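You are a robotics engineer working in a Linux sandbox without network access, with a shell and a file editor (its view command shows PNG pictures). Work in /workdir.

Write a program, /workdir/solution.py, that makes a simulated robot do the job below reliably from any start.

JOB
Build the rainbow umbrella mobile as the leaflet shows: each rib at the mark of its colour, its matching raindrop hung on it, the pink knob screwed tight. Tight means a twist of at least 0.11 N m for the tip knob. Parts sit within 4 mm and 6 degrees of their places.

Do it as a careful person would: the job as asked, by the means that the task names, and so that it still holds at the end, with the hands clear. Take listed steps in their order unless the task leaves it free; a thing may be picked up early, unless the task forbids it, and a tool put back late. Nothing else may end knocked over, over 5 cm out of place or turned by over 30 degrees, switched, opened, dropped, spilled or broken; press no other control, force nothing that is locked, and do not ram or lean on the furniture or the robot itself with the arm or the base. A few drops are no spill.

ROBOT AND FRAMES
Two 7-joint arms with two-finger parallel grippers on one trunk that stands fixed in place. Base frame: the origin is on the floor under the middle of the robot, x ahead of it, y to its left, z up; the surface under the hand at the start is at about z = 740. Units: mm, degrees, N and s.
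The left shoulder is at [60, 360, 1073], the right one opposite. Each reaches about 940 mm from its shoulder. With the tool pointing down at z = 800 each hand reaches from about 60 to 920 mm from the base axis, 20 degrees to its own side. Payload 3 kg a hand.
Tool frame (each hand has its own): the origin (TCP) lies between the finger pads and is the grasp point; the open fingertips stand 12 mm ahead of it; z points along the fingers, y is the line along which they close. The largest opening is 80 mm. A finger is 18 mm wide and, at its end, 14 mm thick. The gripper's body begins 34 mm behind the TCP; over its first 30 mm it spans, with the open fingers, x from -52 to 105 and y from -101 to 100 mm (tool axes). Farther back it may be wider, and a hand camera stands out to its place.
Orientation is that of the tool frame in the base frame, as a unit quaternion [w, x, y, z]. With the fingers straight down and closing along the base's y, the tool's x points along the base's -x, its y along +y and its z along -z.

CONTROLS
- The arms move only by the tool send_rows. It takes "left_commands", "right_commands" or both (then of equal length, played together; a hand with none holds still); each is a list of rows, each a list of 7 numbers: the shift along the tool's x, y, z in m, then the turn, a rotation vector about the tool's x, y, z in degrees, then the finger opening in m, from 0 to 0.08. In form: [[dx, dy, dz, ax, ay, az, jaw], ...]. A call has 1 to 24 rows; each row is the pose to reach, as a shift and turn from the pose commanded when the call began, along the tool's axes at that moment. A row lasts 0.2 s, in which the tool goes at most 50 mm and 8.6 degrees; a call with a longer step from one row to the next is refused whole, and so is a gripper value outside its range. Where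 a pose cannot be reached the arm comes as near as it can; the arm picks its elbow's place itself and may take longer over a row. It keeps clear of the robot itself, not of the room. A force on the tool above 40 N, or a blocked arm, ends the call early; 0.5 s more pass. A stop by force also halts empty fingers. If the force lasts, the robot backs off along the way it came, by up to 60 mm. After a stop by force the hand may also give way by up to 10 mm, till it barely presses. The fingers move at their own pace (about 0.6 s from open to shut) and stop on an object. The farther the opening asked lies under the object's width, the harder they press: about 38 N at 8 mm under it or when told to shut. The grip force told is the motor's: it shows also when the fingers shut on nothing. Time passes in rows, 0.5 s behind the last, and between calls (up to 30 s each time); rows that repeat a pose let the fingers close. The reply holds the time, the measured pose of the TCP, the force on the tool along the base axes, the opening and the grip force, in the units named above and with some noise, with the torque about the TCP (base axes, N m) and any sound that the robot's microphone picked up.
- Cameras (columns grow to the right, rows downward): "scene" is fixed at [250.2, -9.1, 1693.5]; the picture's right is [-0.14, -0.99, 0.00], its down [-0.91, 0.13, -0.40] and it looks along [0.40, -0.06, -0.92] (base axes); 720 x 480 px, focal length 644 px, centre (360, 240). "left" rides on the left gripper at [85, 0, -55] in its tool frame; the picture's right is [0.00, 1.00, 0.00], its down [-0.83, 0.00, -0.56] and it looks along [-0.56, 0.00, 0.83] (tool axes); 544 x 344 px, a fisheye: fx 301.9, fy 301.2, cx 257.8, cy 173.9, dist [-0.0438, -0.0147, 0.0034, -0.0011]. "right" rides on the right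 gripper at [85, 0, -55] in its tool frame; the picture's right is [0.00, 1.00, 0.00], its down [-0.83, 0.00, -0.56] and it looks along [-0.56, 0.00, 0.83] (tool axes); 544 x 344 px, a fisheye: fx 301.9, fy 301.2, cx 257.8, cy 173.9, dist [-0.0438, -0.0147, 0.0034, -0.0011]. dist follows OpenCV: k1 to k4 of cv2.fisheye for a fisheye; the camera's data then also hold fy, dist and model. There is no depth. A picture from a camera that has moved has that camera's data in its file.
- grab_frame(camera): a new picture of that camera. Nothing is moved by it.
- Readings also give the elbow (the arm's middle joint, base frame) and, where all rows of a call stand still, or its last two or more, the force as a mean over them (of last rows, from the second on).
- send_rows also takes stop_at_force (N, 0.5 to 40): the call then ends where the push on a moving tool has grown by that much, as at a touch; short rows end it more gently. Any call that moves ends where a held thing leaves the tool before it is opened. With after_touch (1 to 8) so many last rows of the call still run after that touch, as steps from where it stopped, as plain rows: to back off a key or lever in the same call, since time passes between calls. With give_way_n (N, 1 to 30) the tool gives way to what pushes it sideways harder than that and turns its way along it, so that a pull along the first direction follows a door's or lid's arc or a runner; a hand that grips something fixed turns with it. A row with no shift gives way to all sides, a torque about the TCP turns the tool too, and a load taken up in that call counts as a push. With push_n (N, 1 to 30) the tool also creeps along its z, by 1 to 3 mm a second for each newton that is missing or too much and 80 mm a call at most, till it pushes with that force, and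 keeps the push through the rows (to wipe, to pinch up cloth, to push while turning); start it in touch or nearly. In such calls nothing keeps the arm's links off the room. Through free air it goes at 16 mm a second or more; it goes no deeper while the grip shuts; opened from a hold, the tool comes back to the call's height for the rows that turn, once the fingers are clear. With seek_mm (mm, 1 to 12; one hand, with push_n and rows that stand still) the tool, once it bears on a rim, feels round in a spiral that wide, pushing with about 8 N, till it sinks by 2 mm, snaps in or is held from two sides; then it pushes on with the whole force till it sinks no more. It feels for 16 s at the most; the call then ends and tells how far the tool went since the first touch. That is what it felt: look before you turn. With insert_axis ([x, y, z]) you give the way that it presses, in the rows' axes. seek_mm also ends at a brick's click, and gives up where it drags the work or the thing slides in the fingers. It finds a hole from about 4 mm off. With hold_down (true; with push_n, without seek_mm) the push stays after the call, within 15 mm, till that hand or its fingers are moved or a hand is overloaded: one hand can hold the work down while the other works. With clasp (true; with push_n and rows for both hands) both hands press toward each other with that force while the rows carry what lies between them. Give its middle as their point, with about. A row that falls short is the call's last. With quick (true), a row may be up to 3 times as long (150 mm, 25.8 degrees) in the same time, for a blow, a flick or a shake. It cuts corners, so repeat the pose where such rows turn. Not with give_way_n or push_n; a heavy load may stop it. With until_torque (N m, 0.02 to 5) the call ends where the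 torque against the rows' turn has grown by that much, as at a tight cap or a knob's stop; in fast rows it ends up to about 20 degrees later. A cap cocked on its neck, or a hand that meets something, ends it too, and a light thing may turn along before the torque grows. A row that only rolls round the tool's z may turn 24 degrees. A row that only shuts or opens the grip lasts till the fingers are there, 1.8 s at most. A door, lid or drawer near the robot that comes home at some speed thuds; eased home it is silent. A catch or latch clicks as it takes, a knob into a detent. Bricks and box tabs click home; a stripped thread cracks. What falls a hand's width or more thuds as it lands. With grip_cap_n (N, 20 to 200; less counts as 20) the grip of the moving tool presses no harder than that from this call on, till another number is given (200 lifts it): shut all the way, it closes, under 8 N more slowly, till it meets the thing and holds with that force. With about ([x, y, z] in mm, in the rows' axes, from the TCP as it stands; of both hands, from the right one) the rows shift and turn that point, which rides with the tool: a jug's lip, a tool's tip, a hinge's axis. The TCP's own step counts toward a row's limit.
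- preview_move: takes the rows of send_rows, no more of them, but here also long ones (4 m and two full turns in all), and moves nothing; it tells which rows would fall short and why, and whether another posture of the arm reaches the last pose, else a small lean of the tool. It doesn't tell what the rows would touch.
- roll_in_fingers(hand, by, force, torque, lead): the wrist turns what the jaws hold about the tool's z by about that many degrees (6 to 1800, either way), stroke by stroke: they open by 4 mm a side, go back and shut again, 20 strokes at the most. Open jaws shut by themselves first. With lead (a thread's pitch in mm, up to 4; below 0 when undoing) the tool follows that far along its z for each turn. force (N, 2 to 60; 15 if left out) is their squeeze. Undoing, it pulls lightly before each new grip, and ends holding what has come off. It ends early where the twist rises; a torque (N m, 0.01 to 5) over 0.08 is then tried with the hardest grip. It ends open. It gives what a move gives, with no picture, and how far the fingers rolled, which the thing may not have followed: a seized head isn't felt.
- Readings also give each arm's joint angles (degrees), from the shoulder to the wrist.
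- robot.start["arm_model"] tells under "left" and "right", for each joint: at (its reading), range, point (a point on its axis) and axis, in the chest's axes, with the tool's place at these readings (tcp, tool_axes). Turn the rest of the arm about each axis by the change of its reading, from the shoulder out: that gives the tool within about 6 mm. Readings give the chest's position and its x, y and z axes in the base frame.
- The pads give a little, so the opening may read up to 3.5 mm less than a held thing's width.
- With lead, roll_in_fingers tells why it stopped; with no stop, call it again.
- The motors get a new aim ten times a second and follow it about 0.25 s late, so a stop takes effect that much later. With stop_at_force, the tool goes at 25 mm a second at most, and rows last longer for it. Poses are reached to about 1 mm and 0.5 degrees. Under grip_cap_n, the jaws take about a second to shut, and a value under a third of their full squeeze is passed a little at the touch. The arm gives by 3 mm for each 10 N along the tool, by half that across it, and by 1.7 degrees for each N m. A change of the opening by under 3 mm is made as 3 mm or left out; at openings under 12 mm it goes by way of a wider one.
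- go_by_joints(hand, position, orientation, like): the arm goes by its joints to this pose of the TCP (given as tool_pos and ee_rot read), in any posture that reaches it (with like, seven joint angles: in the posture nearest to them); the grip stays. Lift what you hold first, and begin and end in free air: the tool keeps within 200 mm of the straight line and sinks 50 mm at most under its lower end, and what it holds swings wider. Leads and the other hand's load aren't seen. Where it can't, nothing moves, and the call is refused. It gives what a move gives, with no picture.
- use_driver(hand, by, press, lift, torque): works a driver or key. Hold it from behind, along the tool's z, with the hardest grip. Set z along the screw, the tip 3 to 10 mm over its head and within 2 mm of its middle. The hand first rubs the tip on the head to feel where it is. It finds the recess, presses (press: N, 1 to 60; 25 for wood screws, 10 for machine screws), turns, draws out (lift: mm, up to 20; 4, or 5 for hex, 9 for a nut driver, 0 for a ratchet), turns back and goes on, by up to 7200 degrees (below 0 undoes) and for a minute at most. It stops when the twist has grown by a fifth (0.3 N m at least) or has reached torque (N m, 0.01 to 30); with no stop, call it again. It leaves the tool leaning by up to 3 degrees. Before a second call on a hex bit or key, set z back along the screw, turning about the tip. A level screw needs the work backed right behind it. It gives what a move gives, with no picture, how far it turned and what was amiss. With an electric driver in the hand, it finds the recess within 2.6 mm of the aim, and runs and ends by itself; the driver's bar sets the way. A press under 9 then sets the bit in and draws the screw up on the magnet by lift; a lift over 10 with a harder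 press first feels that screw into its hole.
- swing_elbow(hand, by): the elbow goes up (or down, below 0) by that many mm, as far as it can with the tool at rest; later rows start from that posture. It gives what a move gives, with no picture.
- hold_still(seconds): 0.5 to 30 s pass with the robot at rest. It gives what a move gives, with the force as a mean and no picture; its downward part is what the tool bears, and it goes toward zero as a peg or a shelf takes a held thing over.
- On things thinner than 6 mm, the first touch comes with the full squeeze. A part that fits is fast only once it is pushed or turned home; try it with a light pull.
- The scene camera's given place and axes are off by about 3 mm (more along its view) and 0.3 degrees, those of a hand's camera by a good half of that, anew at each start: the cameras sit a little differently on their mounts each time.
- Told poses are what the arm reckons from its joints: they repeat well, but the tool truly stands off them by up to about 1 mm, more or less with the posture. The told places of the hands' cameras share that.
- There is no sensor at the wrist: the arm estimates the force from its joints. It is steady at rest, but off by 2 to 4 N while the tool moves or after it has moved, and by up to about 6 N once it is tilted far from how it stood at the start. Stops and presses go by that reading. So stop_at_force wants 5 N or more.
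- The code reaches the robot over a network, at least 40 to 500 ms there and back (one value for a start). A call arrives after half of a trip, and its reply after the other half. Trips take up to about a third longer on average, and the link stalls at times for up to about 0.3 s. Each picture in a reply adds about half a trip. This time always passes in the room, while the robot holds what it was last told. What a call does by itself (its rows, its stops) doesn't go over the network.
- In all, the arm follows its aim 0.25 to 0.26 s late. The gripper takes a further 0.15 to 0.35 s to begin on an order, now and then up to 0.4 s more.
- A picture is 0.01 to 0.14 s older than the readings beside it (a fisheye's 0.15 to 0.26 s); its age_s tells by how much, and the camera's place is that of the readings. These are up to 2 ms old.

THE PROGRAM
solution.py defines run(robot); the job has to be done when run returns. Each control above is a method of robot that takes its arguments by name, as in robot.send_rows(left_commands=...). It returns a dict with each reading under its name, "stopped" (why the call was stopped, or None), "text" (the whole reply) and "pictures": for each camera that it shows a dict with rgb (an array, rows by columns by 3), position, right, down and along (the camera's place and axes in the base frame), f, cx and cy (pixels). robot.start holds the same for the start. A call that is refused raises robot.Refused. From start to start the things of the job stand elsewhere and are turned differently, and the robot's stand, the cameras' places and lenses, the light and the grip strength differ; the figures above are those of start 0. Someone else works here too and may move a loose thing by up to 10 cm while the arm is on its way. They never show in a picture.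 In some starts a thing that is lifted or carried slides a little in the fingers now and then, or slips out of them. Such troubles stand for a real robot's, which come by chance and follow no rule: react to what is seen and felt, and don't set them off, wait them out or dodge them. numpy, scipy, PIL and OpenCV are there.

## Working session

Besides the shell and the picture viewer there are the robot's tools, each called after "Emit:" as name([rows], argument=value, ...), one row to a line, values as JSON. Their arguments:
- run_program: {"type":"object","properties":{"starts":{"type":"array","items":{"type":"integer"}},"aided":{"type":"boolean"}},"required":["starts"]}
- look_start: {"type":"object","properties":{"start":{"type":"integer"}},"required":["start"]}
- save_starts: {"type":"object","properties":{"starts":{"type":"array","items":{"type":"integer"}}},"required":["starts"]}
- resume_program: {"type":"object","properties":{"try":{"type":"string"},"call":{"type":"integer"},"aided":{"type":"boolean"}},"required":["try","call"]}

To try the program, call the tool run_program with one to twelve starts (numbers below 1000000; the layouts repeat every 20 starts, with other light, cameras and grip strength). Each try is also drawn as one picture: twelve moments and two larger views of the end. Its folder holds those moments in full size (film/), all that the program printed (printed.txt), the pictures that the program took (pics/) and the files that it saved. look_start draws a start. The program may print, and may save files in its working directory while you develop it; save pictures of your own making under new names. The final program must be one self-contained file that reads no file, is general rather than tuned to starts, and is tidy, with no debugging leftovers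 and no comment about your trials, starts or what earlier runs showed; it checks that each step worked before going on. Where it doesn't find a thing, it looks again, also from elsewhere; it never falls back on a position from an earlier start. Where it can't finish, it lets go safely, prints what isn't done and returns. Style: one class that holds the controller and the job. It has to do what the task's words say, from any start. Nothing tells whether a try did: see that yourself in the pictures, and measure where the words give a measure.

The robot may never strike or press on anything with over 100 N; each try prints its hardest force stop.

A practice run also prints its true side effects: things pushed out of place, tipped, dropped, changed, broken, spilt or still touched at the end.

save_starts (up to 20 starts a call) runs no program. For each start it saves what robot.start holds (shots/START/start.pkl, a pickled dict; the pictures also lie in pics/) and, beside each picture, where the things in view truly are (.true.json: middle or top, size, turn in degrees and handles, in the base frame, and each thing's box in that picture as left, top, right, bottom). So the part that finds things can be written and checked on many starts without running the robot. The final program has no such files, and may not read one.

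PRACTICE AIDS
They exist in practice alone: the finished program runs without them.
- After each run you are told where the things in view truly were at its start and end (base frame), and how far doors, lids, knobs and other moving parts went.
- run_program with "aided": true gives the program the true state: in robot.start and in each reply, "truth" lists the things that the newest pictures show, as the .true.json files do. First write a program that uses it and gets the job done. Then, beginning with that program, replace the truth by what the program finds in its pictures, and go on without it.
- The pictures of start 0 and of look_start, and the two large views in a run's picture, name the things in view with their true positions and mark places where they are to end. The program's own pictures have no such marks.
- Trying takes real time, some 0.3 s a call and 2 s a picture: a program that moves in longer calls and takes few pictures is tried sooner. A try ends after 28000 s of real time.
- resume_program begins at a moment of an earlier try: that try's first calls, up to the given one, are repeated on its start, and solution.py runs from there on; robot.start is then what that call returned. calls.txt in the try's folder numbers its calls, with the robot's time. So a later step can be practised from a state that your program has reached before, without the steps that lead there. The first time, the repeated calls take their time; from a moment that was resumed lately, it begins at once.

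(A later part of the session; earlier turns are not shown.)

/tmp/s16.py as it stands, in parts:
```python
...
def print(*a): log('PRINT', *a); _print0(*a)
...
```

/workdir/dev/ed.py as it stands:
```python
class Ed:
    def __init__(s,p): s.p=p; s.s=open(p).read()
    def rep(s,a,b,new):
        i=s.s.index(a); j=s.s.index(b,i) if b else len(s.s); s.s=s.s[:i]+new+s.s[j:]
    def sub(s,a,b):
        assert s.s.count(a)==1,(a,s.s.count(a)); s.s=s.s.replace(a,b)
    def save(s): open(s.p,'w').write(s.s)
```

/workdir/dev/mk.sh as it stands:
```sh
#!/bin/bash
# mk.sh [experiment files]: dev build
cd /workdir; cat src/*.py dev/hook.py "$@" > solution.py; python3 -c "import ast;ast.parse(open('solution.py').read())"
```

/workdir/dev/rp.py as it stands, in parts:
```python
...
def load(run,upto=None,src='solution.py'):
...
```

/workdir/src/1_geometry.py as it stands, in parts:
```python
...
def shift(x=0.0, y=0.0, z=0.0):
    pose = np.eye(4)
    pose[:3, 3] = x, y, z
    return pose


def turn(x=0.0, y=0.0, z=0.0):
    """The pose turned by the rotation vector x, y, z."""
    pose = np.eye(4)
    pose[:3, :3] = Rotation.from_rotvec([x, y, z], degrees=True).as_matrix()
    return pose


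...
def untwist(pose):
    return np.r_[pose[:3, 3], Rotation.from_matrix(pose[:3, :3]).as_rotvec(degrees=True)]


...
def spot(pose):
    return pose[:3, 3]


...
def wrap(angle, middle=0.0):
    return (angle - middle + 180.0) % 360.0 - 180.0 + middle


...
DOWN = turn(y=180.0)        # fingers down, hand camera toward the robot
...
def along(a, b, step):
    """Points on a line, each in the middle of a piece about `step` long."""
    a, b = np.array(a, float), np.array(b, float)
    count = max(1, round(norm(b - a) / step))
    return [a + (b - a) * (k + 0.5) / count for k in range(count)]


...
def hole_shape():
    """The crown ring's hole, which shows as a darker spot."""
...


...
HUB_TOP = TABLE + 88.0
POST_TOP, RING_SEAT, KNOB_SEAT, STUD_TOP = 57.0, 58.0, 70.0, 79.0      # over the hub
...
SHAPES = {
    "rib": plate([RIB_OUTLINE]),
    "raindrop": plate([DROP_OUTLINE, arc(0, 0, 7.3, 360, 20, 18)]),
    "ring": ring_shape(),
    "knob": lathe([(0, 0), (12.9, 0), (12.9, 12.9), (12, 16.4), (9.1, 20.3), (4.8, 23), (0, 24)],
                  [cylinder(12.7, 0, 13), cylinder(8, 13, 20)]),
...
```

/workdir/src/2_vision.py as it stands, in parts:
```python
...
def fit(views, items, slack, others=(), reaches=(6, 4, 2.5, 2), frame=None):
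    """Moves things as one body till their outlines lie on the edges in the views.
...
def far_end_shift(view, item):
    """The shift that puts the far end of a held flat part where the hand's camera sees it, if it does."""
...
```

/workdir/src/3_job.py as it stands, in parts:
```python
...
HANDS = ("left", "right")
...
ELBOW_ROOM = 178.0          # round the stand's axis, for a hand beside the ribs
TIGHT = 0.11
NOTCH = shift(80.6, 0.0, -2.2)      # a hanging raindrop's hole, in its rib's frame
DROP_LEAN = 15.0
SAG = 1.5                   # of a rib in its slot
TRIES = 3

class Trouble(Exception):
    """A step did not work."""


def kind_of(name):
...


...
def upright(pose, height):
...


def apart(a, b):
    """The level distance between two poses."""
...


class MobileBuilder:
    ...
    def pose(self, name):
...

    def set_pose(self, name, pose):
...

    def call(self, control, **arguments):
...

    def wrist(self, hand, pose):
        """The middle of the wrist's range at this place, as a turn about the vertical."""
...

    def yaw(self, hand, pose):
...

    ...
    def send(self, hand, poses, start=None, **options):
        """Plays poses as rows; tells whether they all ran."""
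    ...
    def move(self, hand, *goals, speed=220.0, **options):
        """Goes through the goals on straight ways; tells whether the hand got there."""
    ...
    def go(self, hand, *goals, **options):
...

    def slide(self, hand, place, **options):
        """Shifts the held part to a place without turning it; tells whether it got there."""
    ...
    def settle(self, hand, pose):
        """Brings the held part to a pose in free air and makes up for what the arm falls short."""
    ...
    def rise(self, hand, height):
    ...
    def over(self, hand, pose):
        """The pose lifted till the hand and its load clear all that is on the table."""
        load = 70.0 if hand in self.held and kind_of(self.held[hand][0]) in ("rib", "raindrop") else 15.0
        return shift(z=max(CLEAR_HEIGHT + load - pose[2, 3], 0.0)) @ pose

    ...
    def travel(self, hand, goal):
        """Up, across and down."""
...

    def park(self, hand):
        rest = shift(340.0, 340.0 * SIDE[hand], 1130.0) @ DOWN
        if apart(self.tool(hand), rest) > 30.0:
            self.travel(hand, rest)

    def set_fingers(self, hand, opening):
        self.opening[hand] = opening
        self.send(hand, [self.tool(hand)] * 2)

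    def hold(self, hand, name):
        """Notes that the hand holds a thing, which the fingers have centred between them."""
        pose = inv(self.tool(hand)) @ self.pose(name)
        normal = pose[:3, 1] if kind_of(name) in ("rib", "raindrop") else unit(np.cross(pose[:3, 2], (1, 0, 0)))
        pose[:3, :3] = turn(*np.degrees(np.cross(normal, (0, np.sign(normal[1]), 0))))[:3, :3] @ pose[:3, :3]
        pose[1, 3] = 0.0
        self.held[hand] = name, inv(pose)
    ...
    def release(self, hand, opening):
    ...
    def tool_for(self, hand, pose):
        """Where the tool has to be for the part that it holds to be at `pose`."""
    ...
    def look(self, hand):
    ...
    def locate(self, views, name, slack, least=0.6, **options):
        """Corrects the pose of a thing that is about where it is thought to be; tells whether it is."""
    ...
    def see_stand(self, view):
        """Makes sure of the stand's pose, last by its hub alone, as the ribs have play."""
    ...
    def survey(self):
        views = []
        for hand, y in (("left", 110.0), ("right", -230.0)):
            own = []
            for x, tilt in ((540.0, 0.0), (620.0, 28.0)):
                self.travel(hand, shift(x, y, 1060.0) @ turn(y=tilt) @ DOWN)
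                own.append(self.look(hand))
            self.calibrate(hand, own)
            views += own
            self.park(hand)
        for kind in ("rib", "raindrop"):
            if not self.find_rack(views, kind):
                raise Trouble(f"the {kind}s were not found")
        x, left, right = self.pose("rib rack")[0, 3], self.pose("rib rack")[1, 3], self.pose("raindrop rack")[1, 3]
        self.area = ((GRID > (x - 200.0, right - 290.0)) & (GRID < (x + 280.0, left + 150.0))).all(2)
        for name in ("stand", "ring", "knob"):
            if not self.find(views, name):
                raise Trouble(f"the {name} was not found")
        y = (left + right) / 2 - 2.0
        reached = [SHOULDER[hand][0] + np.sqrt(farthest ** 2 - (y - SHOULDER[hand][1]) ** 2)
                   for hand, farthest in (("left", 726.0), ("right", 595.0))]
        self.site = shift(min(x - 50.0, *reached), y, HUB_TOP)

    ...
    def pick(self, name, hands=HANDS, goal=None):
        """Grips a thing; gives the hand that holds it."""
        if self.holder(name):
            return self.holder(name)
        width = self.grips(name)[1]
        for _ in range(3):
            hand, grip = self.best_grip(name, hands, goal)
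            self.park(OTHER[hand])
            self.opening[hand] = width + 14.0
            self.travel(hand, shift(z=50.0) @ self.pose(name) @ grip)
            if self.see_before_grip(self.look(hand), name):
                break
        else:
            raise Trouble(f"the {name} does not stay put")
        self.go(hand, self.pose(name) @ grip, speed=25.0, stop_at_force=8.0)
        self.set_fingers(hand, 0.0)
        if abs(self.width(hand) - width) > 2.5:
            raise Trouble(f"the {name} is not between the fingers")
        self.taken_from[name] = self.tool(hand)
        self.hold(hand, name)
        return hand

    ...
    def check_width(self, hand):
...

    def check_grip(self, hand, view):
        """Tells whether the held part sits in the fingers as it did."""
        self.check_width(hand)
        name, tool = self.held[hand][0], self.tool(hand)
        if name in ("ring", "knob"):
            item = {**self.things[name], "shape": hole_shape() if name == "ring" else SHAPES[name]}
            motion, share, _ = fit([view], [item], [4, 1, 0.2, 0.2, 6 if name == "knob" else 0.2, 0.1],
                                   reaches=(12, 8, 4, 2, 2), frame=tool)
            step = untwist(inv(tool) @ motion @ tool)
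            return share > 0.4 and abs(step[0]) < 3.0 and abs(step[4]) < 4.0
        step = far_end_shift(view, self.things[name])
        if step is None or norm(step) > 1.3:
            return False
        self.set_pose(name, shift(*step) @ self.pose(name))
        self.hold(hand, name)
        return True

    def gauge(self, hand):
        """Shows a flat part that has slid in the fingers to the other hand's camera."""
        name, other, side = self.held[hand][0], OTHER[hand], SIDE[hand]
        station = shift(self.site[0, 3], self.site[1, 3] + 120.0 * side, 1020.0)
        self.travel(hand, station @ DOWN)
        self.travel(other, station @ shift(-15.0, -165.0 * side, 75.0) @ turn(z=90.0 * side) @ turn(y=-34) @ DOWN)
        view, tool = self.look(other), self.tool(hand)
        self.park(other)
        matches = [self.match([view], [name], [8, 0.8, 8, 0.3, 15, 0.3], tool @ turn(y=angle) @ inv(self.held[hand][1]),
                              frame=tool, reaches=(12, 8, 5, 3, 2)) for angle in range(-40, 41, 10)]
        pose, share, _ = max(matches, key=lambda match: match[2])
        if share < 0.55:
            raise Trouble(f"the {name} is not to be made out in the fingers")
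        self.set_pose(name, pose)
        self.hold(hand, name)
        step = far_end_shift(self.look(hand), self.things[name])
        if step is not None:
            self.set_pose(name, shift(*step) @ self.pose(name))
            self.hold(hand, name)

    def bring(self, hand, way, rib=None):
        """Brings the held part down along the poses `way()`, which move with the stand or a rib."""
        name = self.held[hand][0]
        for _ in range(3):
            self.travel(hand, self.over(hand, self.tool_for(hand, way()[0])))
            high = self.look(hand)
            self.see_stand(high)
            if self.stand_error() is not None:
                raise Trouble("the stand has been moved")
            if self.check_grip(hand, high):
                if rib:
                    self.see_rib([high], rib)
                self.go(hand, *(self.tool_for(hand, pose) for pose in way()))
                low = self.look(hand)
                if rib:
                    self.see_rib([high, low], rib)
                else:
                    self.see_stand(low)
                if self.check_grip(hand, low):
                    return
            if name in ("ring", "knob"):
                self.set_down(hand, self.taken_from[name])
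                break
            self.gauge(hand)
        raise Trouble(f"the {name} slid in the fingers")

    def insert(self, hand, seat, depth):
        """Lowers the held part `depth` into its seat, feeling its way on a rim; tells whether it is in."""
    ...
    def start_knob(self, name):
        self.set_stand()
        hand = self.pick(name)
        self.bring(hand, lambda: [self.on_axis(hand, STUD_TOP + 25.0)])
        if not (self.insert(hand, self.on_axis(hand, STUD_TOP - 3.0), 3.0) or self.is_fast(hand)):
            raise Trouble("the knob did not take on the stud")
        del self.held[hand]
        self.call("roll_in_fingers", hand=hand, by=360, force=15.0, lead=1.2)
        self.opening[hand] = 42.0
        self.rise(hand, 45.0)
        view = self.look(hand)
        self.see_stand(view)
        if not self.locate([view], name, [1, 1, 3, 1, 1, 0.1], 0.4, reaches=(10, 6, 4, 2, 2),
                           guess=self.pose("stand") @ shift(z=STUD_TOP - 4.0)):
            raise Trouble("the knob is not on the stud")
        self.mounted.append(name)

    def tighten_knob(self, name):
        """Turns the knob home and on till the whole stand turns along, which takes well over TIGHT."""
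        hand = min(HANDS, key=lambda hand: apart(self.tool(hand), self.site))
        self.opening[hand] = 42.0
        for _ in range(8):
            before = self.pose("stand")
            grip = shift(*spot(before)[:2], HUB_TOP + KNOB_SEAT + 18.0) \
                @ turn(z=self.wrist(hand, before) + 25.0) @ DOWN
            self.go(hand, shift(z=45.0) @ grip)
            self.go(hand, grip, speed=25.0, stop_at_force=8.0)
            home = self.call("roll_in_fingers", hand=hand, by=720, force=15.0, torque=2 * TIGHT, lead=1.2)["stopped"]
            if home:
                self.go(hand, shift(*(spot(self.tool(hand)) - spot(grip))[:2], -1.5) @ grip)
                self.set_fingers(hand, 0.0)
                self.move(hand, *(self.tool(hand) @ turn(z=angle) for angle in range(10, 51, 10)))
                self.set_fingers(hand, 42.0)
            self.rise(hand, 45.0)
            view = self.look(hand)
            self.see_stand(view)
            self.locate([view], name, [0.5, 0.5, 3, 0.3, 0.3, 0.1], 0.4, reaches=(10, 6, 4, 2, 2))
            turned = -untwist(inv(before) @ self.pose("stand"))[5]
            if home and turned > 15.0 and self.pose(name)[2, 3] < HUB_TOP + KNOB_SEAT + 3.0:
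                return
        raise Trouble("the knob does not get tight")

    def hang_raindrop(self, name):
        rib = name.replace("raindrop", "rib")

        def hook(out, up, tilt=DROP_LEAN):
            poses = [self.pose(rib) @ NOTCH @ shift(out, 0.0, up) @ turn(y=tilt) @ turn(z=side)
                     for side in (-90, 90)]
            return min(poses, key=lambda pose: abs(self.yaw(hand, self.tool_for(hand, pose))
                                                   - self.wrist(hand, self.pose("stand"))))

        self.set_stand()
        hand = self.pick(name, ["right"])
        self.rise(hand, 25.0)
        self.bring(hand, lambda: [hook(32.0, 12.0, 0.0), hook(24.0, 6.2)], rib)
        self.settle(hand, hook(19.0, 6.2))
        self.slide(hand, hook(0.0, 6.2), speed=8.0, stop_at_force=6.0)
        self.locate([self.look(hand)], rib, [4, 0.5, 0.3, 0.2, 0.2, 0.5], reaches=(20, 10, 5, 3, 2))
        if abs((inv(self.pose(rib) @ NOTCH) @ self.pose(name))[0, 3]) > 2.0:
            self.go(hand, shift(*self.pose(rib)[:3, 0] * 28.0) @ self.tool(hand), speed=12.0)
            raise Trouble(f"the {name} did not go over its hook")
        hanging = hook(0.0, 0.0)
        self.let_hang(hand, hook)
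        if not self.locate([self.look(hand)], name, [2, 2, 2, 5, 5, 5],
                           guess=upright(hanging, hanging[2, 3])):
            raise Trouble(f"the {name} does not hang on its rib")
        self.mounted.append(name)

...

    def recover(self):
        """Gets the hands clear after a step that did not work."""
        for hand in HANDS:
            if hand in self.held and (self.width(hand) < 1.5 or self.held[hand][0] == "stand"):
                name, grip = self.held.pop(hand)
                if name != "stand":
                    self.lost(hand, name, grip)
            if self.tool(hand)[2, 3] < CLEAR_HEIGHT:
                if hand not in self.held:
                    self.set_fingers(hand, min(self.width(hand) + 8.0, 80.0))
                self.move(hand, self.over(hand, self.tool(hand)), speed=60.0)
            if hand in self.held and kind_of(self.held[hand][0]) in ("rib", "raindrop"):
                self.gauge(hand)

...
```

```bash
cd /workdir; for r in 313 310; do echo "=== $r"; awk '/===== tighten/,/===== hang/' runs/016_start$r/log.txt | cut -c1-250 | head -42; done; cat dev/jn.py
```

```text
=== 313
===== tighten_knob knob
#255 send r 21  p [548.3 -37.2 963.8] F [-0.7 -0.5  0.2] M -0.06 w 42.1 t 462.9 
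PRINT knob: the right hand did not get where it should
#256 send r 17  p [548.4 -36.2 963.9] F [-0.8 -0.7  0.4] M -0.09 w 42.1 t 464.4 
PRINT knob: the right hand did not get where it should
#257 send r 17  p [548.3 -36.4 963.9] F [-0.6 -0.7  0.5] M -0.14 w 42.1 t 465.2 
PRINT knob: the right hand did not get where it should
=== 310
===== tighten_knob knob
#217 send r 7  p [547.8 -39.6 960.5] F [-0.6  0.7  1.4] M -0.13 w 42.3 t 482.2 
#218 send r 11 {'stop_at_force': 8.0} p [547.3 -40.2 916. ] F [-0.8  0.4  0.9] M -0.01 w 42.3 t 485.2 
#219 roll r 0 {'hand': 'right', 'by': 720, 'force': 15.0, 'torque': 0.22, 'lead': 1.2} p [547.3 -39.9 914.3] F [-0.1  1.   0.2] M -0.09 w 39.4 t 527.9 
     text: fingers rolled: 720.0 | strokes: 5
#220 send r 6  p [547.5 -39.7 959.1] F [-0.2  1.2  0.4] M -0.11 w 42.5 t 529.9 
#221 picture right
   fit109 stand None x10 v1 d [-1.69  0.96  0.92 -0.02  0.03  0.28] share 0.55 n 465 at [545.6 -39.7 828.9  27.9   0.   -0. ]
   fit110 stand None x1 v1 d [ 0.5   0.73 -0.04 -0.   -0.   -0.2 ] share 0.94 n 44 at [545.7 -38.8 828.9  27.7   0.   -0. ]
   fit111 knob 7 x1 v1 d [-0.08  0.19 -2.94 -0.    0.    0.  ] share 0.63 n 48 at [545.7 -39.3 901.7  27.7   0.1   0. ]
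#222 send r 13  p [546.5 -39.4 960.3] F [ 0.1 -0.8  0. ] M 0.15 w 42.5 t 534.0 
#223 send r 12  p [545.7 -39.  961.3] F [-0.5  0.5 -0.9] M -0.08 w 42.5 t 537.2 
#224 send r 12 {'stop_at_force': 8.0} p [545.3 -39.  916.1] F [1.  0.4 1. ] M 0.09 w 42.5 t 540.4 
#225 roll r 0 {'hand': 'right', 'by': 720, 'force': 15.0, 'torque': 0.22, 'lead': 1.2} p [547.2 -40.5 914.6] F [-0.7 -0.3  1.5] M -0.11 w 39.2 t 582.8 
     text: fingers rolled: 720.0 | strokes: 5
#226 send r 6  p [546.2 -39.8 959.7] F [0.7 0.1 1.5] M -0.19 w 42.3 t 584.7 
#227 picture right
   fit112 stand None x10 v1 d [-0.82 -1.36  0.91 -0.02  0.04 -0.66] share 0.57 n 488 at [545.6 -40.4 828.9  27.    0.   -0. ]
   fit113 stand None x1 v1 d [ 0.54  0.8  -0.04 -0.   -0.   -0.3 ] share 0.90 n 43 at [545.8 -39.4 828.9  26.7   0.   -0. ]
   fit114 knob 7 x1 v1 d [ 0.01  0.11 -1.86 -0.    0.   -0.  ] share 0.61 n 46 at [545.7 -39.9 899.8  26.7   0.1   0. ]
#228 send r 13  p [546.4 -39.8 960.1] F [-0.4  1.5  1.5] M -0.01 w 42.3 t 588.8 
#229 send r 12  p [546.1 -39.1 960.9] F [-1.6  0.8  1.6] M 0.01 w 42.3 t 592.0 
#230 send r 11 {'stop_at_force': 8.0} p [546.1 -39.8 916. ] F [-0.4  0.7 -0.5] M -0.1 w 42.3 t 595.0 
#231 roll r 0 {'hand': 'right', 'by': 720, 'force': 15.0, 'torque': 0.22, 'lead': 1.2} p [546.9 -41.7 915.2] F [0.6 0.2 1.8] M 0.03 w 39.6 t 658.4 
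     text: fingers rolled: 617.0 | strokes: 8
#232 send r 6  p [546.7 -42.1 960.5] F [-0.2  0.2  0.5] M -0.14 w 42.7 t 660.4 
#233 picture right
   fit115 stand None x10 v1 d [-0.81 -1.71 -0.07 -0.02 -0.01  3.34] share 0.09 n 76 at [545.8 -41.3 827.9  30.1  -0.   -0. ]
   fit116 stand None x10 v1 d [-1.    0.35  0.2  -0.05  0.07 -0.41] share 0.57 n 482 at [546.5 -41.  828.2 134.6   0.1  -0. ]
   fit117 stand None x10 v1 d [11.52  2.78  0.2  -0.05  0.08  4.58] share 0.57 n 484 at [546.5 -41.  828.2 134.6   0.1  -0. ]
   fit118 stand None x10 v1 d [ 6.88 -8.98  0.21 -0.05  0.08  4.59] share 0.57 n 484 at [546.5 -41.  828.2 134.6   0.1  -0. ]
   fit119 stand None x10 v1 d [-5.61 12.19  0.19 -0.05  0.07 -5.41] share 0.57 n 483 at [546.5 -40.9 828.2 134.6   0.1  -0. ]
   fit120 stand None x1 v1 d [ 0.42  0.84 -0.04 -0.    0.   -0.05] share 0.95 n 40 at [545.6 -41.3 828.  134.5   0.   -0. ]
   fit121 knob 7 x1 v1 d [-0.17  0.13 -0.64 -0.   -0.01 -0.  ] share 0.78 n 43 at [546.1 -41.5 898.2 134.5   0.    0. ]
#234 send r 12  p [545.  -41.4 960.7] F [-1.1 -0.8  2.2] M -0.09 w 42.7 t 665.5 
#235 send r 11 {'stop_at_force': 8.0} p [545.8 -41.1 916.1] F [-1.  -0.1  1.7] M -0.04 w 42.7 t 668.5 
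#236 roll r 0 {'hand': 'right', 'by': 720, 'force': 15.0, 'torque': 0.22, 'lead': 1.2} p [545.9 -41.9 914.9] F [0.  1.1 0.3] M 0.11 w 39.1 t 728.7 
     text: fingers rolled: 720.0 | strokes: 7
#237 send r 6  p [545.6 -41.3 960.6] F [-0.1  1.4  0.4] M -0.02 w 41.9 t 730.7 
#238 picture right
   fit122 stand None x10 v1 d [-2.02  1.53  0.09 -0.01 -0.   -0.04] share 0.07 n 57 at [545.9 -43.8 828.1 134.5  -0.   -0. ]
   fit123 stand None x10 v1 d [ 0.32  0.55  0.38 -0.04  0.05  1.46] share 0.54 n 466 at [546.3 -45.5 828.4   1.5   0.1  -0. ]
import pickle,numpy as np,sys
np.set_printoptions(suppress=True,precision=0,linewidth=220)
rec=pickle.load(open(f'runs/{sys.argv[1]}/rec.pkl','rb')); h=sys.argv[2]
for i in range(int(sys.argv[3]),min(len(rec),int(sys.argv[4])+1)):
    n,k,r=rec[i]
    if h+'_commands' in k or k.get('hand')==h: print(i,n[:5],np.array(r[h+'_tool_pos']),np.array(r[h+'_elbow']),np.array(r[h+'_joint angles']),np.array(k.get('like',[])),r['clock'],(r['text'].split('\n')[-1][:80] if n=='go_by_joints' else ''))
```

```bash
cd /workdir; awk '/===== tighten/,/===== hang/' runs/016_start310/log.txt | grep -A1 -E "roll r|PRINT|x1 v1" | grep -v '^--' | grep -E "roll|text|PRINT|stand None x1 |knob 7" | cut -c1-260 | sed -n 13,60p; echo; for r in 302 306 308 314 318; do echo "== $r"; awk '/===== start_knob/,/===== hang/' runs/016_start$r/log.txt | grep -E "roll|PRINT|stand None x1 |knob 7" | sed -E 's/\{.*\}//; s/F \[.*//; s/d \[[^]]*\]//' | cut -c1-200; done
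```

```text
#236 roll r 0 {'hand': 'right', 'by': 720, 'force': 15.0, 'torque': 0.22, 'lead': 1.2} p [545.9 -41.9 914.9] F [0.  1.1 0.3] M 0.11 w 39.1 t 728.7 
     text: fingers rolled: 720.0 | strokes: 7
   fit127 stand None x1 v1 d [-0.01  0.7  -0.04 -0.   -0.   -0.2 ] share 0.94 n 46 at [546.3 -44.7 828.    1.3  -0.   -0. ]
   fit128 knob 7 x1 v1 d [ 0.41  0.19  0.49 -0.01  0.03 -0.  ] share 0.65 n 44 at [546.2 -44.8 898.7   1.3   0.    0. ]
#242 roll r 0 {'hand': 'right', 'by': 720, 'force': 15.0, 'torque': 0.22, 'lead': 1.2} p [548.3 -45.8 915.2] F [0.7 1.3 0.4] M -0.13 w 39.2 t 787.9 
     text: fingers rolled: 720.0 | strokes: 5
   fit134 stand None x1 v1 d [ 0.23 -1.13 -0.04  0.    0.   -0.08] share 0.94 n 44 at [546.2 -44.  828.  150.1   0.    0. ]
   fit135 knob 7 x1 v1 d [ 0.03 -0.09 -0.35  0.01 -0.01  0.  ] share 0.73 n 40 at [546.3 -44.  898.4 150.1   0.    0. ]
#248 roll r 0 {'hand': 'right', 'by': 720, 'force': 15.0, 'torque': 0.22, 'lead': 1.2} p [546.8 -44.7 914.7] F [-1.1  0.2  0.6] M -0.22 w 40.0 t 842.9 STOP the twist at the wrist rose to the torque asked for
     text: fingers rolled: 392.0 | strokes: 5
   fit141 stand None x1 v1 d [ 0.45  0.04 -0.02 -0.    0.   -0.22] share 0.84 n 37 at [ 545.2  -45.8  828.  -146.6    0.    -0. ]
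   fit142 knob 7 x1 v1 d [ 0.08  0.21  0.15 -0.01 -0.   -0.  ] share 0.93 n 51 at [ 545.3  -45.9  898.5 -146.6    0.     0. ]
#257 roll r 0 {'hand': 'right', 'by': 720, 'force': 15.0, 'torque': 0.22, 'lead': 1.2} p [543.6 -46.5 915.8] F [0.3 1.8 1.8] M -0.19 w 38.7 t 939.1 
     text: fingers rolled: 720.0 | strokes: 9
   fit148 stand None x1 v1 d [ 0.53  0.33 -0.03 -0.   -0.   -0.23] share 0.75 n 27 at [541.5 -43.9 828.   37.2  -0.   -0. ]
   fit149 knob 7 x1 v1 d [-0.2  -0.02  0.47 -0.   -0.02  0.  ] share 0.61 n 46 at [541.4 -43.9 899.   37.2   0.    0. ]
#263 roll r 0 {'hand': 'right', 'by': 720, 'force': 15.0, 'torque': 0.22, 'lead': 1.2} p [541.5 -43.  916. ] F [-0.8 -1.2 -1.4] M -0.14 w 39.1 t 980.1 STOP the twist at the wrist rose to the torque asked for
     text: fingers rolled: 194.0 | strokes: 4
   fit155 stand None x1 v1 d [ 0.5  -0.05 -0.02 -0.   -0.   -0.23] share 0.82 n 40 at [ 541.4  -40.4  828.  -152.4   -0.    -0. ]
   fit156 knob 7 x1 v1 d [ 0.39  0.08 -0.08  0.01  0.01 -0.  ] share 0.80 n 61 at [ 541.3  -40.7  898.9 -152.4    0.     0. ]
PRINT knob: the knob does not get tight
#272 roll r 0 {'hand': 'right', 'by': 720, 'force': 15.0, 'torque': 0.22, 'lead': 1.2} p [542.6 -39.8 915.3] F [-0.8  0.6  1. ] M -0.12 w 39.2 t 1058.6 
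     text: fingers rolled: 720.0 | strokes: 7
   fit162 stand None x1 v1 d [ 0.21  0.66 -0.01  0.    0.   -0.54] share 0.98 n 42 at [541.8 -40.6 828.  -21.6   0.    0. ]
   fit163 knob 7 x1 v1 d [-0.29 -0.21 -0.39  0.01 -0.01 -0.  ] share 0.73 n 45 at [541.7 -40.6 898.6 -21.6   0.    0. ]
#278 roll r 0 {'hand': 'right', 'by': 720, 'force': 15.0, 'torque': 0.22, 'lead': 1.2} p [542.5 -40.4 915.2] F [ 0.6 -1.4  0.4] M 0.07 w 39.4 t 1108.2 STOP the twist at the wrist rose to the torque asked for
     text: fingers rolled: 194.0 | strokes: 5
   fit169 stand None x1 v1 d [ 1.22  1.16 -0.06 -0.    0.   -0.39] share 1.00 n 37 at [540.2 -41.8 827.9 171.1   0.   -0. ]
   fit170 knob 7 x1 v1 d [-0.05  0.41  0.32 -0.    0.   -0.  ] share 0.88 n 67 at [540.3 -42.1 898.8 171.1   0.    0. ]

== 302
   fit109 knob 7 x1 v1  share 0.93 n 71 at [ 589.3 -482.9  740.    90.3   -0.    -0. ]
   fit111 stand None x1 v1  share 0.97 n 34 at [ 591.1 -138.2  828.6  133.7   -0.    -0. ]
   fit112 knob 7 x1 v1  share 0.68 n 45 at [ 590.4 -138.   959.3  -97.7    1.6  179.8]
   fit114 stand None x1 v1  share 1.00 n 31 at [ 590.9 -138.1  828.7  133.5   -0.    -0. ]
   fit115 knob 7 x1 v1  share 0.73 n 41 at [ 592.2 -138.6  950.1  -97.9    0.6 -179.6]
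#229 roll r 0  p [ 589.1 -142.4  919.8] 
     text: head pan, tilt: [-13.2, 45.3] | fingers rolled: 360.0 | strokes: 3
   fit117 stand None x1 v1  share 0.98 n 52 at [ 589.7 -139.8  828.8  129.2    0.     0. ]
   fit118 knob 7 x1 v1  share 0.61 n 46 at [ 589.9 -139.4  904.1  129.2    0.1   -0.1]
#235 roll r 0  p [ 589.6 -140.6  914.2] 
     text: head pan, tilt: [-13.2, 45.3] | fingers rolled: 720.0 | strokes: 5
   fit120 stand None x1 v1  share 0.94 n 33 at [ 589.4 -140.1  828.8  129.3    0.1    0. ]
   fit121 knob 7 x1 v1  share 0.67 n 51 at [ 589.4 -139.5  902.1  129.3    0.1   -0.1]
#241 roll r 0  p [ 590.  -140.6  914.1] 
     text: head pan, tilt: [-13.2, 45.3] | fingers rolled: 720.0 | strokes: 5
   fit123 stand None x1 v1  share 0.91 n 32 at [ 589.8 -140.3  828.8  129.2    0.1    0. ]
   fit124 knob 7 x1 v1  share 0.63 n 48 at [ 589.6 -139.7  900.2  129.2    0.1   -0.1]
#247 roll r 0  p [ 589.4 -140.1  915.6] 
     text: head pan, tilt: [-13.2, 45.3] | fingers rolled: 567.0 | strokes: 8
   fit130 stand None x1 v1  share 0.94 n 47 at [ 590.  -141.3  827.9  -87.9    0.     0. ]
   fit131 knob 7 x1 v1  share 0.78 n 59 at [ 589.5 -141.4  898.7  -87.9    0.    -0.1]
#256 roll r 0  p [ 588.6 -142.2  914.4] 
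     text: head pan, tilt: [-13.2, 45.3] | fingers rolled: 720.0 | strokes: 6
   fit137 stand None x1 v1  share 0.98 n 43 at [ 587.7 -138.4  828.   138.8    0.    -0. ]
   fit138 knob 7 x1 v1  share 0.68 n 52 at [ 587.5 -137.9  899.   138.8    0.    -0.1]
#262 roll r 0  p [ 585.5 -138.5  915.6] 
     text: head pan, tilt: [-13.2, 45.3] | fingers rolled: 373.0 | strokes: 8
   fit144 stand None x1 v1  share 1.00 n 41 at [ 585.6 -139.4  828.    99.8   -0.    -0. ]
   fit145 knob 7 x1 v1  share 0.73 n 55 at [ 585.9 -139.3  898.2   99.8    0.    -0.1]
== 306
   fit109 knob 7 x1 v1  share 0.91 n 69 at [ 538.8 -379.3  740.    89.9   -0.    -0. ]
   fit111 stand None x1 v1  share 0.66 n 23 at [550.3 -37.  828.6 134.7   0.    0. ]
   fit112 knob 7 x1 v1  share 0.65 n 36 at [ 551.   -35.2  959.5  -96.3    0.2 -180. ]
   fit114 stand None x1 v1  share 0.61 n 19 at [550.3 -37.3 828.8 134.8   0.   -0. ]
   fit115 knob 7 x1 v1  share 0.60 n 33 at [550.3 -36.3 949.4 -96.9   0.9 179.9]
#232 roll r 0  p [545.2 -51.5 919.9] 
     text: fingers rolled: 360.0 | strokes: 4
   fit121 stand None x1 v1  share 0.62 n 32 at [542.9 -47.1 828.  106.8  -0.    0. ]
   fit122 knob 7 x1 v1  share 0.87 n 66 at [543.  -47.6 904.  106.8  -0.    0.1]
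#237 roll r 0  p [543.6 -47.  913.2] 
     text: fingers rolled: 720.0 | strokes: 5
   fit124 stand None x1 v1  share 0.72 n 36 at [542.7 -45.7 828.8 106.6   0.    0. ]
   fit125 knob 7 x1 v1  share 0.78 n 59 at [542.7 -45.8 901.6 106.6   0.    0.1]
#243 roll r 0  p [543.3 -46.9 913.9] 
     text: fingers rolled: 720.0 | strokes: 5
   fit131 stand None x1 v1  share 0.76 n 39 at [542.6 -46.2 828.  106.3   0.   -0. ]
   fit132 knob 7 x1 v1  share 0.75 n 57 at [542.5 -46.1 899.7 106.3  -0.    0.1]
#249 roll r 0  p [543.  -48.5 914.5] 
     text: fingers rolled: 469.0 | strokes: 5
   fit138 stand None x1 v1  share 0.86 n 42 at [542.3 -48.3 827.9  25.3  -0.    0. ]
   fit139 knob 7 x1 v1  share 0.96 n 73 at [542.3 -48.5 898.5  25.3  -0.    0.1]
== 308
   fit102 knob 7 x1 v1  share 0.93 n 71 at [ 540.  -379.6  740.    90.     0.    -0. ]
   fit104 stand None x1 v1  share 0.87 n 33 at [547.8 -39.7 828.5 -68.    0.    0.1]
   fit105 knob 7 x1 v1  share 0.46 n 31 at [ 548.5  -39.8  960.7  -93.6    2.3 -179.8]
   fit107 stand None x1 v1  share 0.74 n 23 at [547.5 -39.8 828.6 -68.2   0.    0. ]
   fit108 knob 7 x1 v1  share 0.45 n 30 at [ 548.8  -40.8  948.2  -93.8    1.9 -179.8]
#212 roll r 0  p [547.6 -39.5 919.4] 
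     text: fingers rolled: 360.0 | strokes: 4
   fit110 stand None x1 v1  share 0.80 n 33 at [547.6 -39.6 828.5 -68.    0.1   0.1]
   fit111 knob 7 x1 v1  share 0.92 n 70 at [547.6 -40.5 904.5 -68.    0.    0.1]
#217 roll r 0  p [547.4 -39.2 913.9] 
     text: fingers rolled: 720.0 | strokes: 5
   fit113 stand None x1 v1  share 0.92 n 35 at [547.3 -38.1 828.2 -67.9  -0.    0. ]
   fit114 knob 7 x1 v1  share 0.70 n 53 at [547.3 -38.3 900.9 -67.9  -0.1   0. ]
#223 roll r 0  p [547.4 -39.  914.6] 
     text: fingers rolled: 720.0 | strokes: 5
   fit116 stand None x1 v1  share 0.92 n 35 at [547.3 -38.5 828.1 -68.   -0.    0. ]
   fit117 knob 7 x1 v1  share 0.96 n 73 at [547.2 -38.1 899.7 -68.   -0.1   0. ]
#229 roll r 0  p [547.6 -39.4 915.9] 
     text: fingers rolled: 374.0 | strokes: 5
   fit123 stand None x1 v1  share 0.77 n 41 at [ 547.6  -41.2  827.9 -117.7    0.    -0. ]
   fit124 knob 7 x1 v1  share 0.84 n 64 at [ 547.3  -41.   898.2 -117.7   -0.1    0. ]
== 314
   fit101 knob 7 x1 v1  share 0.93 n 71 at [ 499.9 -307.9  740.1   -0.     0.    -0. ]
   fit103 stand None x1 v1  share 0.94 n 29 at [ 593.4 -137.8  828.4  135.     0.     0. ]
   fit104 knob 7 x1 v1  share 0.73 n 43 at [ 594.2 -137.5  960.5  -97.    -0.8 -179.9]
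   fit106 stand None x1 v1  share 0.80 n 24 at [ 593.7 -138.3  828.7  134.9    0.1   -0. ]
   fit107 knob 7 x1 v1  share 0.70 n 40 at [ 593.5 -138.4  948.   -96.    -0.2  179.8]
#202 roll r 0  p [ 596.4 -134.9  919.6] 
     text: fingers rolled: 360.0 | strokes: 3
   fit109 stand None x1 v1  share 0.88 n 46 at [ 596.  -135.7  828.7  132.1    0.1   -0. ]
   fit110 knob 7 x1 v1  share 0.76 n 58 at [ 596.1 -135.2  904.9  132.1    0.1   -0.1]
#208 roll r 0  p [ 596.2 -136.7  913.4] 
     text: fingers rolled: 720.0 | strokes: 5
   fit112 stand None x1 v1  share 0.94 n 30 at [ 596.  -135.6  828.6  132.4    0.1   -0. ]
   fit113 knob 7 x1 v1  share 0.67 n 51 at [ 595.5 -135.1  902.8  132.4    0.1   -0.1]
#214 roll r 0  p [ 596.1 -135.8  913.2] 
     text: fingers rolled: 720.0 | strokes: 5
   fit115 stand None x1 v1  share 0.94 n 29 at [ 595.6 -135.9  828.7  132.3    0.1   -0. ]
   fit116 knob 7 x1 v1  share 0.61 n 46 at [ 595.3 -135.3  900.6  132.3    0.1   -0.1]
#220 roll r 0  p [ 596.3 -137.   914.3] 
     text: fingers rolled: 331.0 | strokes: 4
   fit122 stand None x1 v1  share 0.61 n 28 at [ 595.5 -139.5  828.    95.7   -0.    -0. ]
   fit123 knob 7 x1 v1  share 0.93 n 71 at [ 595.3 -139.4  898.9   95.7    0.    -0.1]
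== 318
   fit128 knob 7 x1 v1  share 0.92 n 70 at [ 539.2 -377.   740.    90.4   -0.    -0. ]
   fit130 stand None x1 v1  share 0.47 n 17 at [ 546.   -39.1  828.3 -120.9    0.1   -0. ]
   fit131 knob 7 x1 v1  share 0.57 n 32 at [ 544.6  -38.9  960.   -94.9    2.  -179.8]
   fit133 stand None x1 v1  share 0.55 n 17 at [ 546.2  -39.4  828.4 -121.     0.1   -0. ]
   fit134 knob 7 x1 v1  share 0.68 n 39 at [546.8 -39.8 948.3 -95.5   5.4 179.8]
PRINT knob: the knob slid in the fingers
   fit135 knob 7 x1 v1  share 0.95 n 72 at [ 539.4 -377.   740.    90.7   -0.    -0. ]
   fit137 stand None x1 v1  share 0.59 n 20 at [ 546.2  -38.2  828.5 -121.     0.2   -0. ]
   fit138 knob 7 x1 v1  share 0.61 n 34 at [545.6 -38.2 959.  -94.9   1.1 179.9]
   fit140 stand None x1 v1  share 0.58 n 18 at [ 546.3  -39.5  828.4 -121.1    0.1   -0. ]
   fit141 knob 7 x1 v1  share 0.73 n 41 at [ 546.6  -38.4  949.1  -95.4    0.3 -179.7]
#268 roll r 0  p [546.9 -38.5 919.8] 
     text: fingers rolled: 360.0 | strokes: 4
   fit143 stand None x1 v1  share 0.47 n 18 at [ 546.5  -38.2  828.4 -121.     0.1   -0. ]
   fit144 knob 7 x1 v1  share 0.95 n 72 at [ 546.5  -38.8  903.8 -121.    -0.    -0. ]
#273 roll r 0  p [547.2 -38.7 913.7] 
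     text: fingers rolled: 720.0 | strokes: 5
   fit146 stand None x1 v1  share 0.98 n 40 at [ 546.3  -36.6  828.5 -121.3   -0.1    0.1]
   fit147 knob 7 x1 v1  share 0.92 n 70 at [ 546.1  -36.9  901.2 -121.3   -0.2    0.1]
#279 roll r 0  p [546.9 -38.6 915.2] 
     text: fingers rolled: 720.0 | strokes: 5
   fit149 stand None x1 v1  share 1.00 n 43 at [ 546.3  -37.   828.4 -121.4   -0.1    0. ]
   fit150 knob 7 x1 v1  share 0.88 n 67 at [ 546.1  -37.   899.6 -121.4   -0.2    0. ]
#285 roll r 0  p [546.9 -39.4 916.1] 
     text: fingers rolled: 374.0 | strokes: 5
   fit156 stand None x1 v1  share 0.76 n 37 at [ 545.4  -40.6  828.  -175.6   -0.    -0. ]
   fit157 knob 7 x1 v1  share 0.95 n 72 at [ 545.3  -40.6  898.8 -175.6   -0.1    0. ]
```

```bash
cd /workdir; python3 dev/jn.py 016_start313 right 246 257; python3 dev/jn.py 016_start310 right 212 236
```

```text
246 send_ [549. -35. 960.] [ 194. -278. 1360.] [ 29.  14.   5. 118.  -2.  48. -50.] [] 432.2 
248 send_ [548. -37. 948.] [ 195. -274. 1358.] [ 31.  15.   2. 118.  -1.  47. -50.] [] 433.7 
250 send_ [548. -37. 928.] [ 204. -269. 1352.] [ 31.  17.   2. 119.  -1.  45. -50.] [] 435.7 
251 send_ [548. -37. 920.] [ 207. -267. 1349.] [ 31.  18.   2. 119.  -1.  44. -50.] [] 438.5 
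252 roll_ [548. -37. 920.] [ 176. -219. 1344.] [ 64.  21. -32. 119.  16.  45. 119.] [] 458.1 
253 send_ [549. -36. 964.] [ 158. -227. 1355.] [ 73.  18. -42. 117.  16.  51. 119.] [] 459.9 
255 send_ [548. -37. 964.] [  81.  -34. 1071.] [ 100.   94. -104.  111.   89.  105.  119.] [] 462.9 
256 send_ [548. -36. 964.] [  81.  -34. 1071.] [ 100.   94. -104.  111.   89.  104.  119.] [] 464.4 
257 send_ [548. -36. 964.] [  81.  -34. 1071.] [ 100.   94. -104.  111.   89.  104.  119.] [] 465.2 
212 send_ [548. -39. 930.] [ 204. -273. 1353.] [ 29.  16.   5. 119.  -2.  44. -44.] [] 445.3 
213 send_ [549. -40. 921.] [ 208. -271. 1350.] [ 29.  17.   5. 119.  -2.  43. -44.] [] 448.3 
214 roll_ [549. -40. 919.] [ 214. -280. 1349.] [ 22.  18.  12. 120.  -5.  43. -42.] [] 477.4 
215 send_ [549. -40. 965.] [ 195. -288. 1362.] [ 21.  13.  12. 118.  -4.  49. -43.] [] 479.4 
217 send_ [548. -40. 960.] [ 199. -291. 1360.] [ 18.  14.  16. 118.  -6.  49. -78.] [] 482.2 
218 send_ [547. -40. 916.] [ 220. -285. 1348.] [ 18.  18.  16. 120.  -7.  43. -77.] [] 485.2 
219 roll_ [547. -40. 914.] [ 203. -261. 1349.] [ 36.  18.  -3. 120.   2.  42.  97.] [] 527.9 
220 send_ [548. -40. 959.] [ 186. -273. 1361.] [ 36.  13.  -3. 119.   1.  48.  98.] [] 529.9 
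222 send_ [546. -39. 960.] [ 193. -284. 1361.] [ 26.  14.   8. 118.  -2.  48.   1.] [] 534.0 
223 send_ [546. -39. 961.] [ 199. -293. 1361.] [ 17.  14.  17. 118.  -5.  49. -79.] [] 537.2 
224 send_ [545. -39. 916.] [ 219. -286. 1348.] [ 17.  18.  16. 120.  -7.  43. -77.] [] 540.4 
225 roll_ [547. -40. 915.] [ 203. -260. 1349.] [ 36.  18.  -3. 120.   0.  43.  98.] [] 582.8 
226 send_ [546. -40. 960.] [ 186. -273. 1361.] [ 36.  13.  -3. 118.  -0.  48.  98.] [] 584.7 
228 send_ [546. -40. 960.] [ 193. -284. 1362.] [ 26.  13.   8. 119.  -2.  48.   1.] [] 588.8 
229 send_ [546. -39. 961.] [ 199. -292. 1361.] [ 17.  14.  17. 118.  -5.  49. -78.] [] 592.0 
230 send_ [546. -40. 916.] [ 219. -286. 1349.] [ 17.  18.  16. 120.  -7.  43. -77.] [] 595.0 
231 roll_ [547. -42. 915.] [ 214. -281. 1350.] [ 21.  18.  12. 121.  -5.  41.  -1.] [] 658.4 
232 send_ [547. -42. 960.] [ 194. -290. 1363.] [ 21.  13.  13. 119.  -4.  47.  -2.] [] 660.4 
234 send_ [545. -41. 961.] [ 200. -298. 1361.] [ 13.  14.  21. 119.  -6.  48. -78.] [] 665.5 
235 send_ [546. -41. 916.] [ 221. -291. 1349.] [ 14.  18.  20. 120. -10.  43. -75.] [] 668.5 
236 roll_ [546. -42. 915.] [ 204. -264. 1350.] [ 34.  17.  -1. 120.  -0.  43.  96.] [] 728.7 
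```

```bash
cd /workdir; python3 - <<'E'
import sys; sys.path.insert(0,'dev')
from ed import Ed
e=Ed('src/3_job.py')
e.rep('    def park(self, hand):','    def set_fingers','''    def park(self, hand):
        right = -355.0 if self.site is None else self.site[1, 3] - 320.0
        rest = {"left": shift(340.0, 340.0, 1130.0), "right": shift(470.0, right, 1080.0)}[hand] @ DOWN
        if apart(self.tool(hand), rest) > 30.0:
            self.travel(hand, rest)

    def roll(self, hand, yaw):
        """Turns the hand about its own axis to a yaw."""
        angle = self.yaw(hand, self.tool(hand)) - yaw
        parts = np.linspace(0.0, 1.0, int(abs(angle) / 12.0) + 3)
        poses = [self.tool(hand) @ turn(z=angle * (1 - np.cos(np.pi * part)) / 2) for part in parts]
        if not self.send(hand, poses[1:]):
            raise Trouble(f"the {hand} wrist did not turn")

''')
e.rep('    def check_grip(','    def gauge(','''    def check_grip(self, hand, view, play):
        """Tells whether the held part sits in the fingers as it did, a flat one to within `play`."""
        self.check_width(hand)
        name, tool = self.held[hand][0], self.tool(hand)
        if name in ("ring", "knob"):
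            item = {**self.things[name], "shape": hole_shape() if name == "ring" else SHAPES[name]}
            motion, share, _ = fit([view], [item], [4, 1, 0.2, 0.2, 6 if name == "knob" else 0.2, 0.1],
                                   reaches=(12, 8, 4, 2, 2), frame=tool)
            step = untwist(inv(tool) @ motion @ tool)
            return share > 0.3 and abs(step[0]) < 3.0 and abs(step[4]) < 5.0
        step = far_end_shift(view, self.things[name])
        return step is not None and norm(step) < play

    def trim_grip(self, hand, view):
        """Corrects where a flat part is thought to sit in the fingers by its far end."""
        name = self.held[hand][0]
        step = far_end_shift(view, self.things[name]) if kind_of(name) in FLAT else None
        if step is not None:
            self.set_pose(name, shift(*step) @ self.pose(name))
            self.hold(hand, name)

''')
e.sub('''        step = far_end_shift(self.look(hand), self.things[name])
        if step is not None:
            self.set_pose(name, shift(*step) @ self.pose(name))
            self.hold(hand, name)
''','''        self.trim_grip(hand, self.look(hand))
''')
e.sub('''        for _ in range(3):
            self.travel(hand, self.over(hand, self.tool_for(hand, way()[0])))''','''        for play in (1.7, 2.0, 2.5):
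            self.travel(hand, self.over(hand, self.tool_for(hand, way()[0])))''')
e.sub('if self.check_grip(hand, high):','if self.check_grip(hand, high, play + 1.0):')
e.sub('''                if self.check_grip(hand, low):
                    return''','''                if self.check_grip(hand, low, play):
                    self.trim_grip(hand, low)
                    return''')
e.s=e.s.replace('in ("rib", "raindrop") else','in FLAT else').replace('[0]) in ("rib", "raindrop"):','[0]) in FLAT:').replace('for kind in ("rib", "raindrop"):','for kind in FLAT:')
e.sub('TIGHT = 0.11\n','FLAT = ("rib", "raindrop")\nSTROKE = 220.0              # of the wrist on the knob\n')
e.sub('TRIES = 3','TRIES = 5')
e.rep('        del self.held[hand]\n        self.call("roll_in','    def hang_raindrop','''        del self.held[hand]
        self.twist_knob(hand)
        self.mounted.append(name)

    def twist_knob(self, hand):
        """Turns the gripped knob by one stroke, lets go and looks; gives how far the stand turned along."""
        before = self.pose("stand")
        self.roll(hand, self.wrist(hand, before) - STROKE / 2)
        self.set_fingers(hand, 42.0)
        self.rise(hand, 45.0)
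        self.roll(hand, self.wrist(hand, before) + STROKE / 2)
        view = self.look(hand)
        self.see_stand(view)
        height = self.pose("knob")[2, 3] - HUB_TOP
        if not self.locate([view], "knob", [1, 1, 3, 0.5, 0.5, 0.1], 0.35, reaches=(10, 6, 4, 2, 2),
                           guess=self.pose("stand") @ shift(z=height)):
            raise Trouble("the knob is not on the stud", "knob")
        return wrap(-untwist(inv(before) @ self.pose("stand"))[5], STROKE / 2)

    def tighten_knob(self, name):
        """Turns the knob home and on till the whole stand turns along, which takes well over 0.11 N m."""
        hand = min(HANDS, key=lambda hand: apart(self.tool(hand), self.site))
        self.opening[hand] = 42.0
        for _ in range(20):
            stand = self.pose("stand")
            grip = shift(*spot(stand)[:2], max(self.pose(name)[2, 3] + 16.0, HUB_TOP + KNOB_SEAT + 16.5)) \\
                @ turn(z=self.wrist(hand, stand) + STROKE / 2) @ DOWN
            if apart(self.tool(hand), grip) > 8.0:
                self.travel(hand, shift(z=45.0) @ grip)
            self.go(hand, shift(z=20.0) @ grip, grip, speed=25.0, stop_at_force=8.0)
            self.set_fingers(hand, 0.0)
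            if self.twist_knob(hand) > 30.0 and self.pose(name)[2, 3] < HUB_TOP + KNOB_SEAT + 2.5:
                return
        raise Trouble("the knob does not get tight")

''')
e.rep('        self.bring(hand, lambda: [hook(32.0','    def recover','''        self.bring(hand, lambda: [hook(32.0, 12.0, 0.0), hook(24.0, 4.0)], rib)
        self.settle(hand, hook(19.0, 3.8))
        way = [shift(*(spot(hook(*point)) - spot(self.pose(name)))) @ self.tool(hand)
               for point in ((13.0, 3.8), (10.0, 7.5), (0.0, 7.0))]
        self.move(hand, *way, speed=7.0, stop_at_force=7.0)
        self.locate([self.look(hand)], rib, [4, 0.5, 0.3, 0.2, 0.2, 0.5], reaches=(20, 10, 5, 3, 2))
        if abs((inv(self.pose(rib) @ NOTCH) @ self.pose(name))[0, 3]) > 2.5:
            self.go(hand, shift(*self.pose(rib)[:3, 0] * 28.0) @ self.tool(hand), speed=12.0)
            raise Trouble(f"the {name} did not go over its hook")
        hanging = hook(0.0, 0.0)
        self.slide(hand, hook(-1.5, -0.7), speed=8.0, stop_at_force=7.0)
        self.release(hand, 12.0)
        self.opening[hand] = 22.0
        self.rise(hand, 40.0)
        if not self.locate([self.look(hand)], name, [2, 2, 2, 5, 5, 5],
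                           guess=upright(hanging, hanging[2, 3])):
            raise Trouble(f"the {name} does not hang on its rib")
        self.mounted.append(name)

''')
e.sub('''    """A step did not work."""
''','''    """A step did not work; `missing` names a thing that has to be looked for."""

    def __init__(self, text, missing=None):
        super().__init__(text)
        self.missing = missing
''')
e.save()
E
cat > dev/x7.py <<'E'
E
dev/mk.sh dev/x7.py; python3 - <<'E'
import pickle,numpy as np
s=pickle.load(open('/workdir/runs/016_start302/rec.pkl','rb'))[0][2]
for h in ('left','right'):
    m=s['arm_model'][h]
    print(h,[(j['range']) for j in (m['joints'] if 'joints' in m else [])] or m)
E
```

```text
left {'at': [20.62, 3.95, 4.82, 123.18, -0.38, 52.84, 25.78], 'range': [[-164.0, 164.0], [-99.0, 99.0], [-164.0, 164.0], [6.0, 174.0], [-164.0, 164.0], [-33.0, 179.0], [-209.0, 119.0]], 'point': [[60.0, 360.0, 0.0], [60.0, 360.0, 0.0], [80.4, 352.3, 315.3], [154.7, 317.0, 309.6], [475.7, 163.2, 143.7], [475.7, 163.2, 143.7], [555.1, 125.0, 36.7]], 'axis': [[0.0, 0.0, -1.0], [0.3522, 0.9359, 0.0], [-0.0644, 0.0242, -0.9976], [0.4295, 0.9031, -0.0058], [-0.7186, 0.3456, 0.6034], [0.4331, 0.9014, -0.0005], [-0.0005, 0.0008, 1.0]], 'slides': [False, False, False, False, False, False, False], 'tcp': [555.2, 124.9, -63.3], 'tool_axes': [[-1.0, -0.002, -0.0005], [-0.002, 1.0, -0.0008], [0.0005, -0.0008, -1.0]]}
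right {'at': [-6.18, -18.43, -0.84, 138.07, -0.26, 60.44, -6.8], 'range': [[-164.0, 164.0], [-99.0, 99.0], [-164.0, 164.0], [6.0, 174.0], [-164.0, 164.0], [-33.0, 179.0], [-209.0, 119.0]], 'point': [[60.0, -360.0, 0.0], [60.0, -360.0, 0.0], [-39.3, -349.2, 299.8], [38.4, -358.9, 325.9], [410.2, -403.8, 207.6], [410.2, -403.8, 207.6], [497.4, -414.2, 100.5]], 'axis': [[0.0, 0.0, 1.0], [0.1077, 0.9942, 0.0], [-0.3143, 0.034, 0.9487], [0.1215, 0.9926, 0.0046], [0.863, -0.1033, -0.4946], [0.1193, 0.9929, 0.0007], [-0.0013, 0.0009, -1.0]], 'slides': [False, False, False, False, False, False, False], 'tcp': [497.3, -414.1, 0.5], 'tool_axes': [[-1.0, 0.0009, 0.0013], [0.0009, 1.0, 0.0009], [-0.0013, 0.0009, -1.0]]}
```

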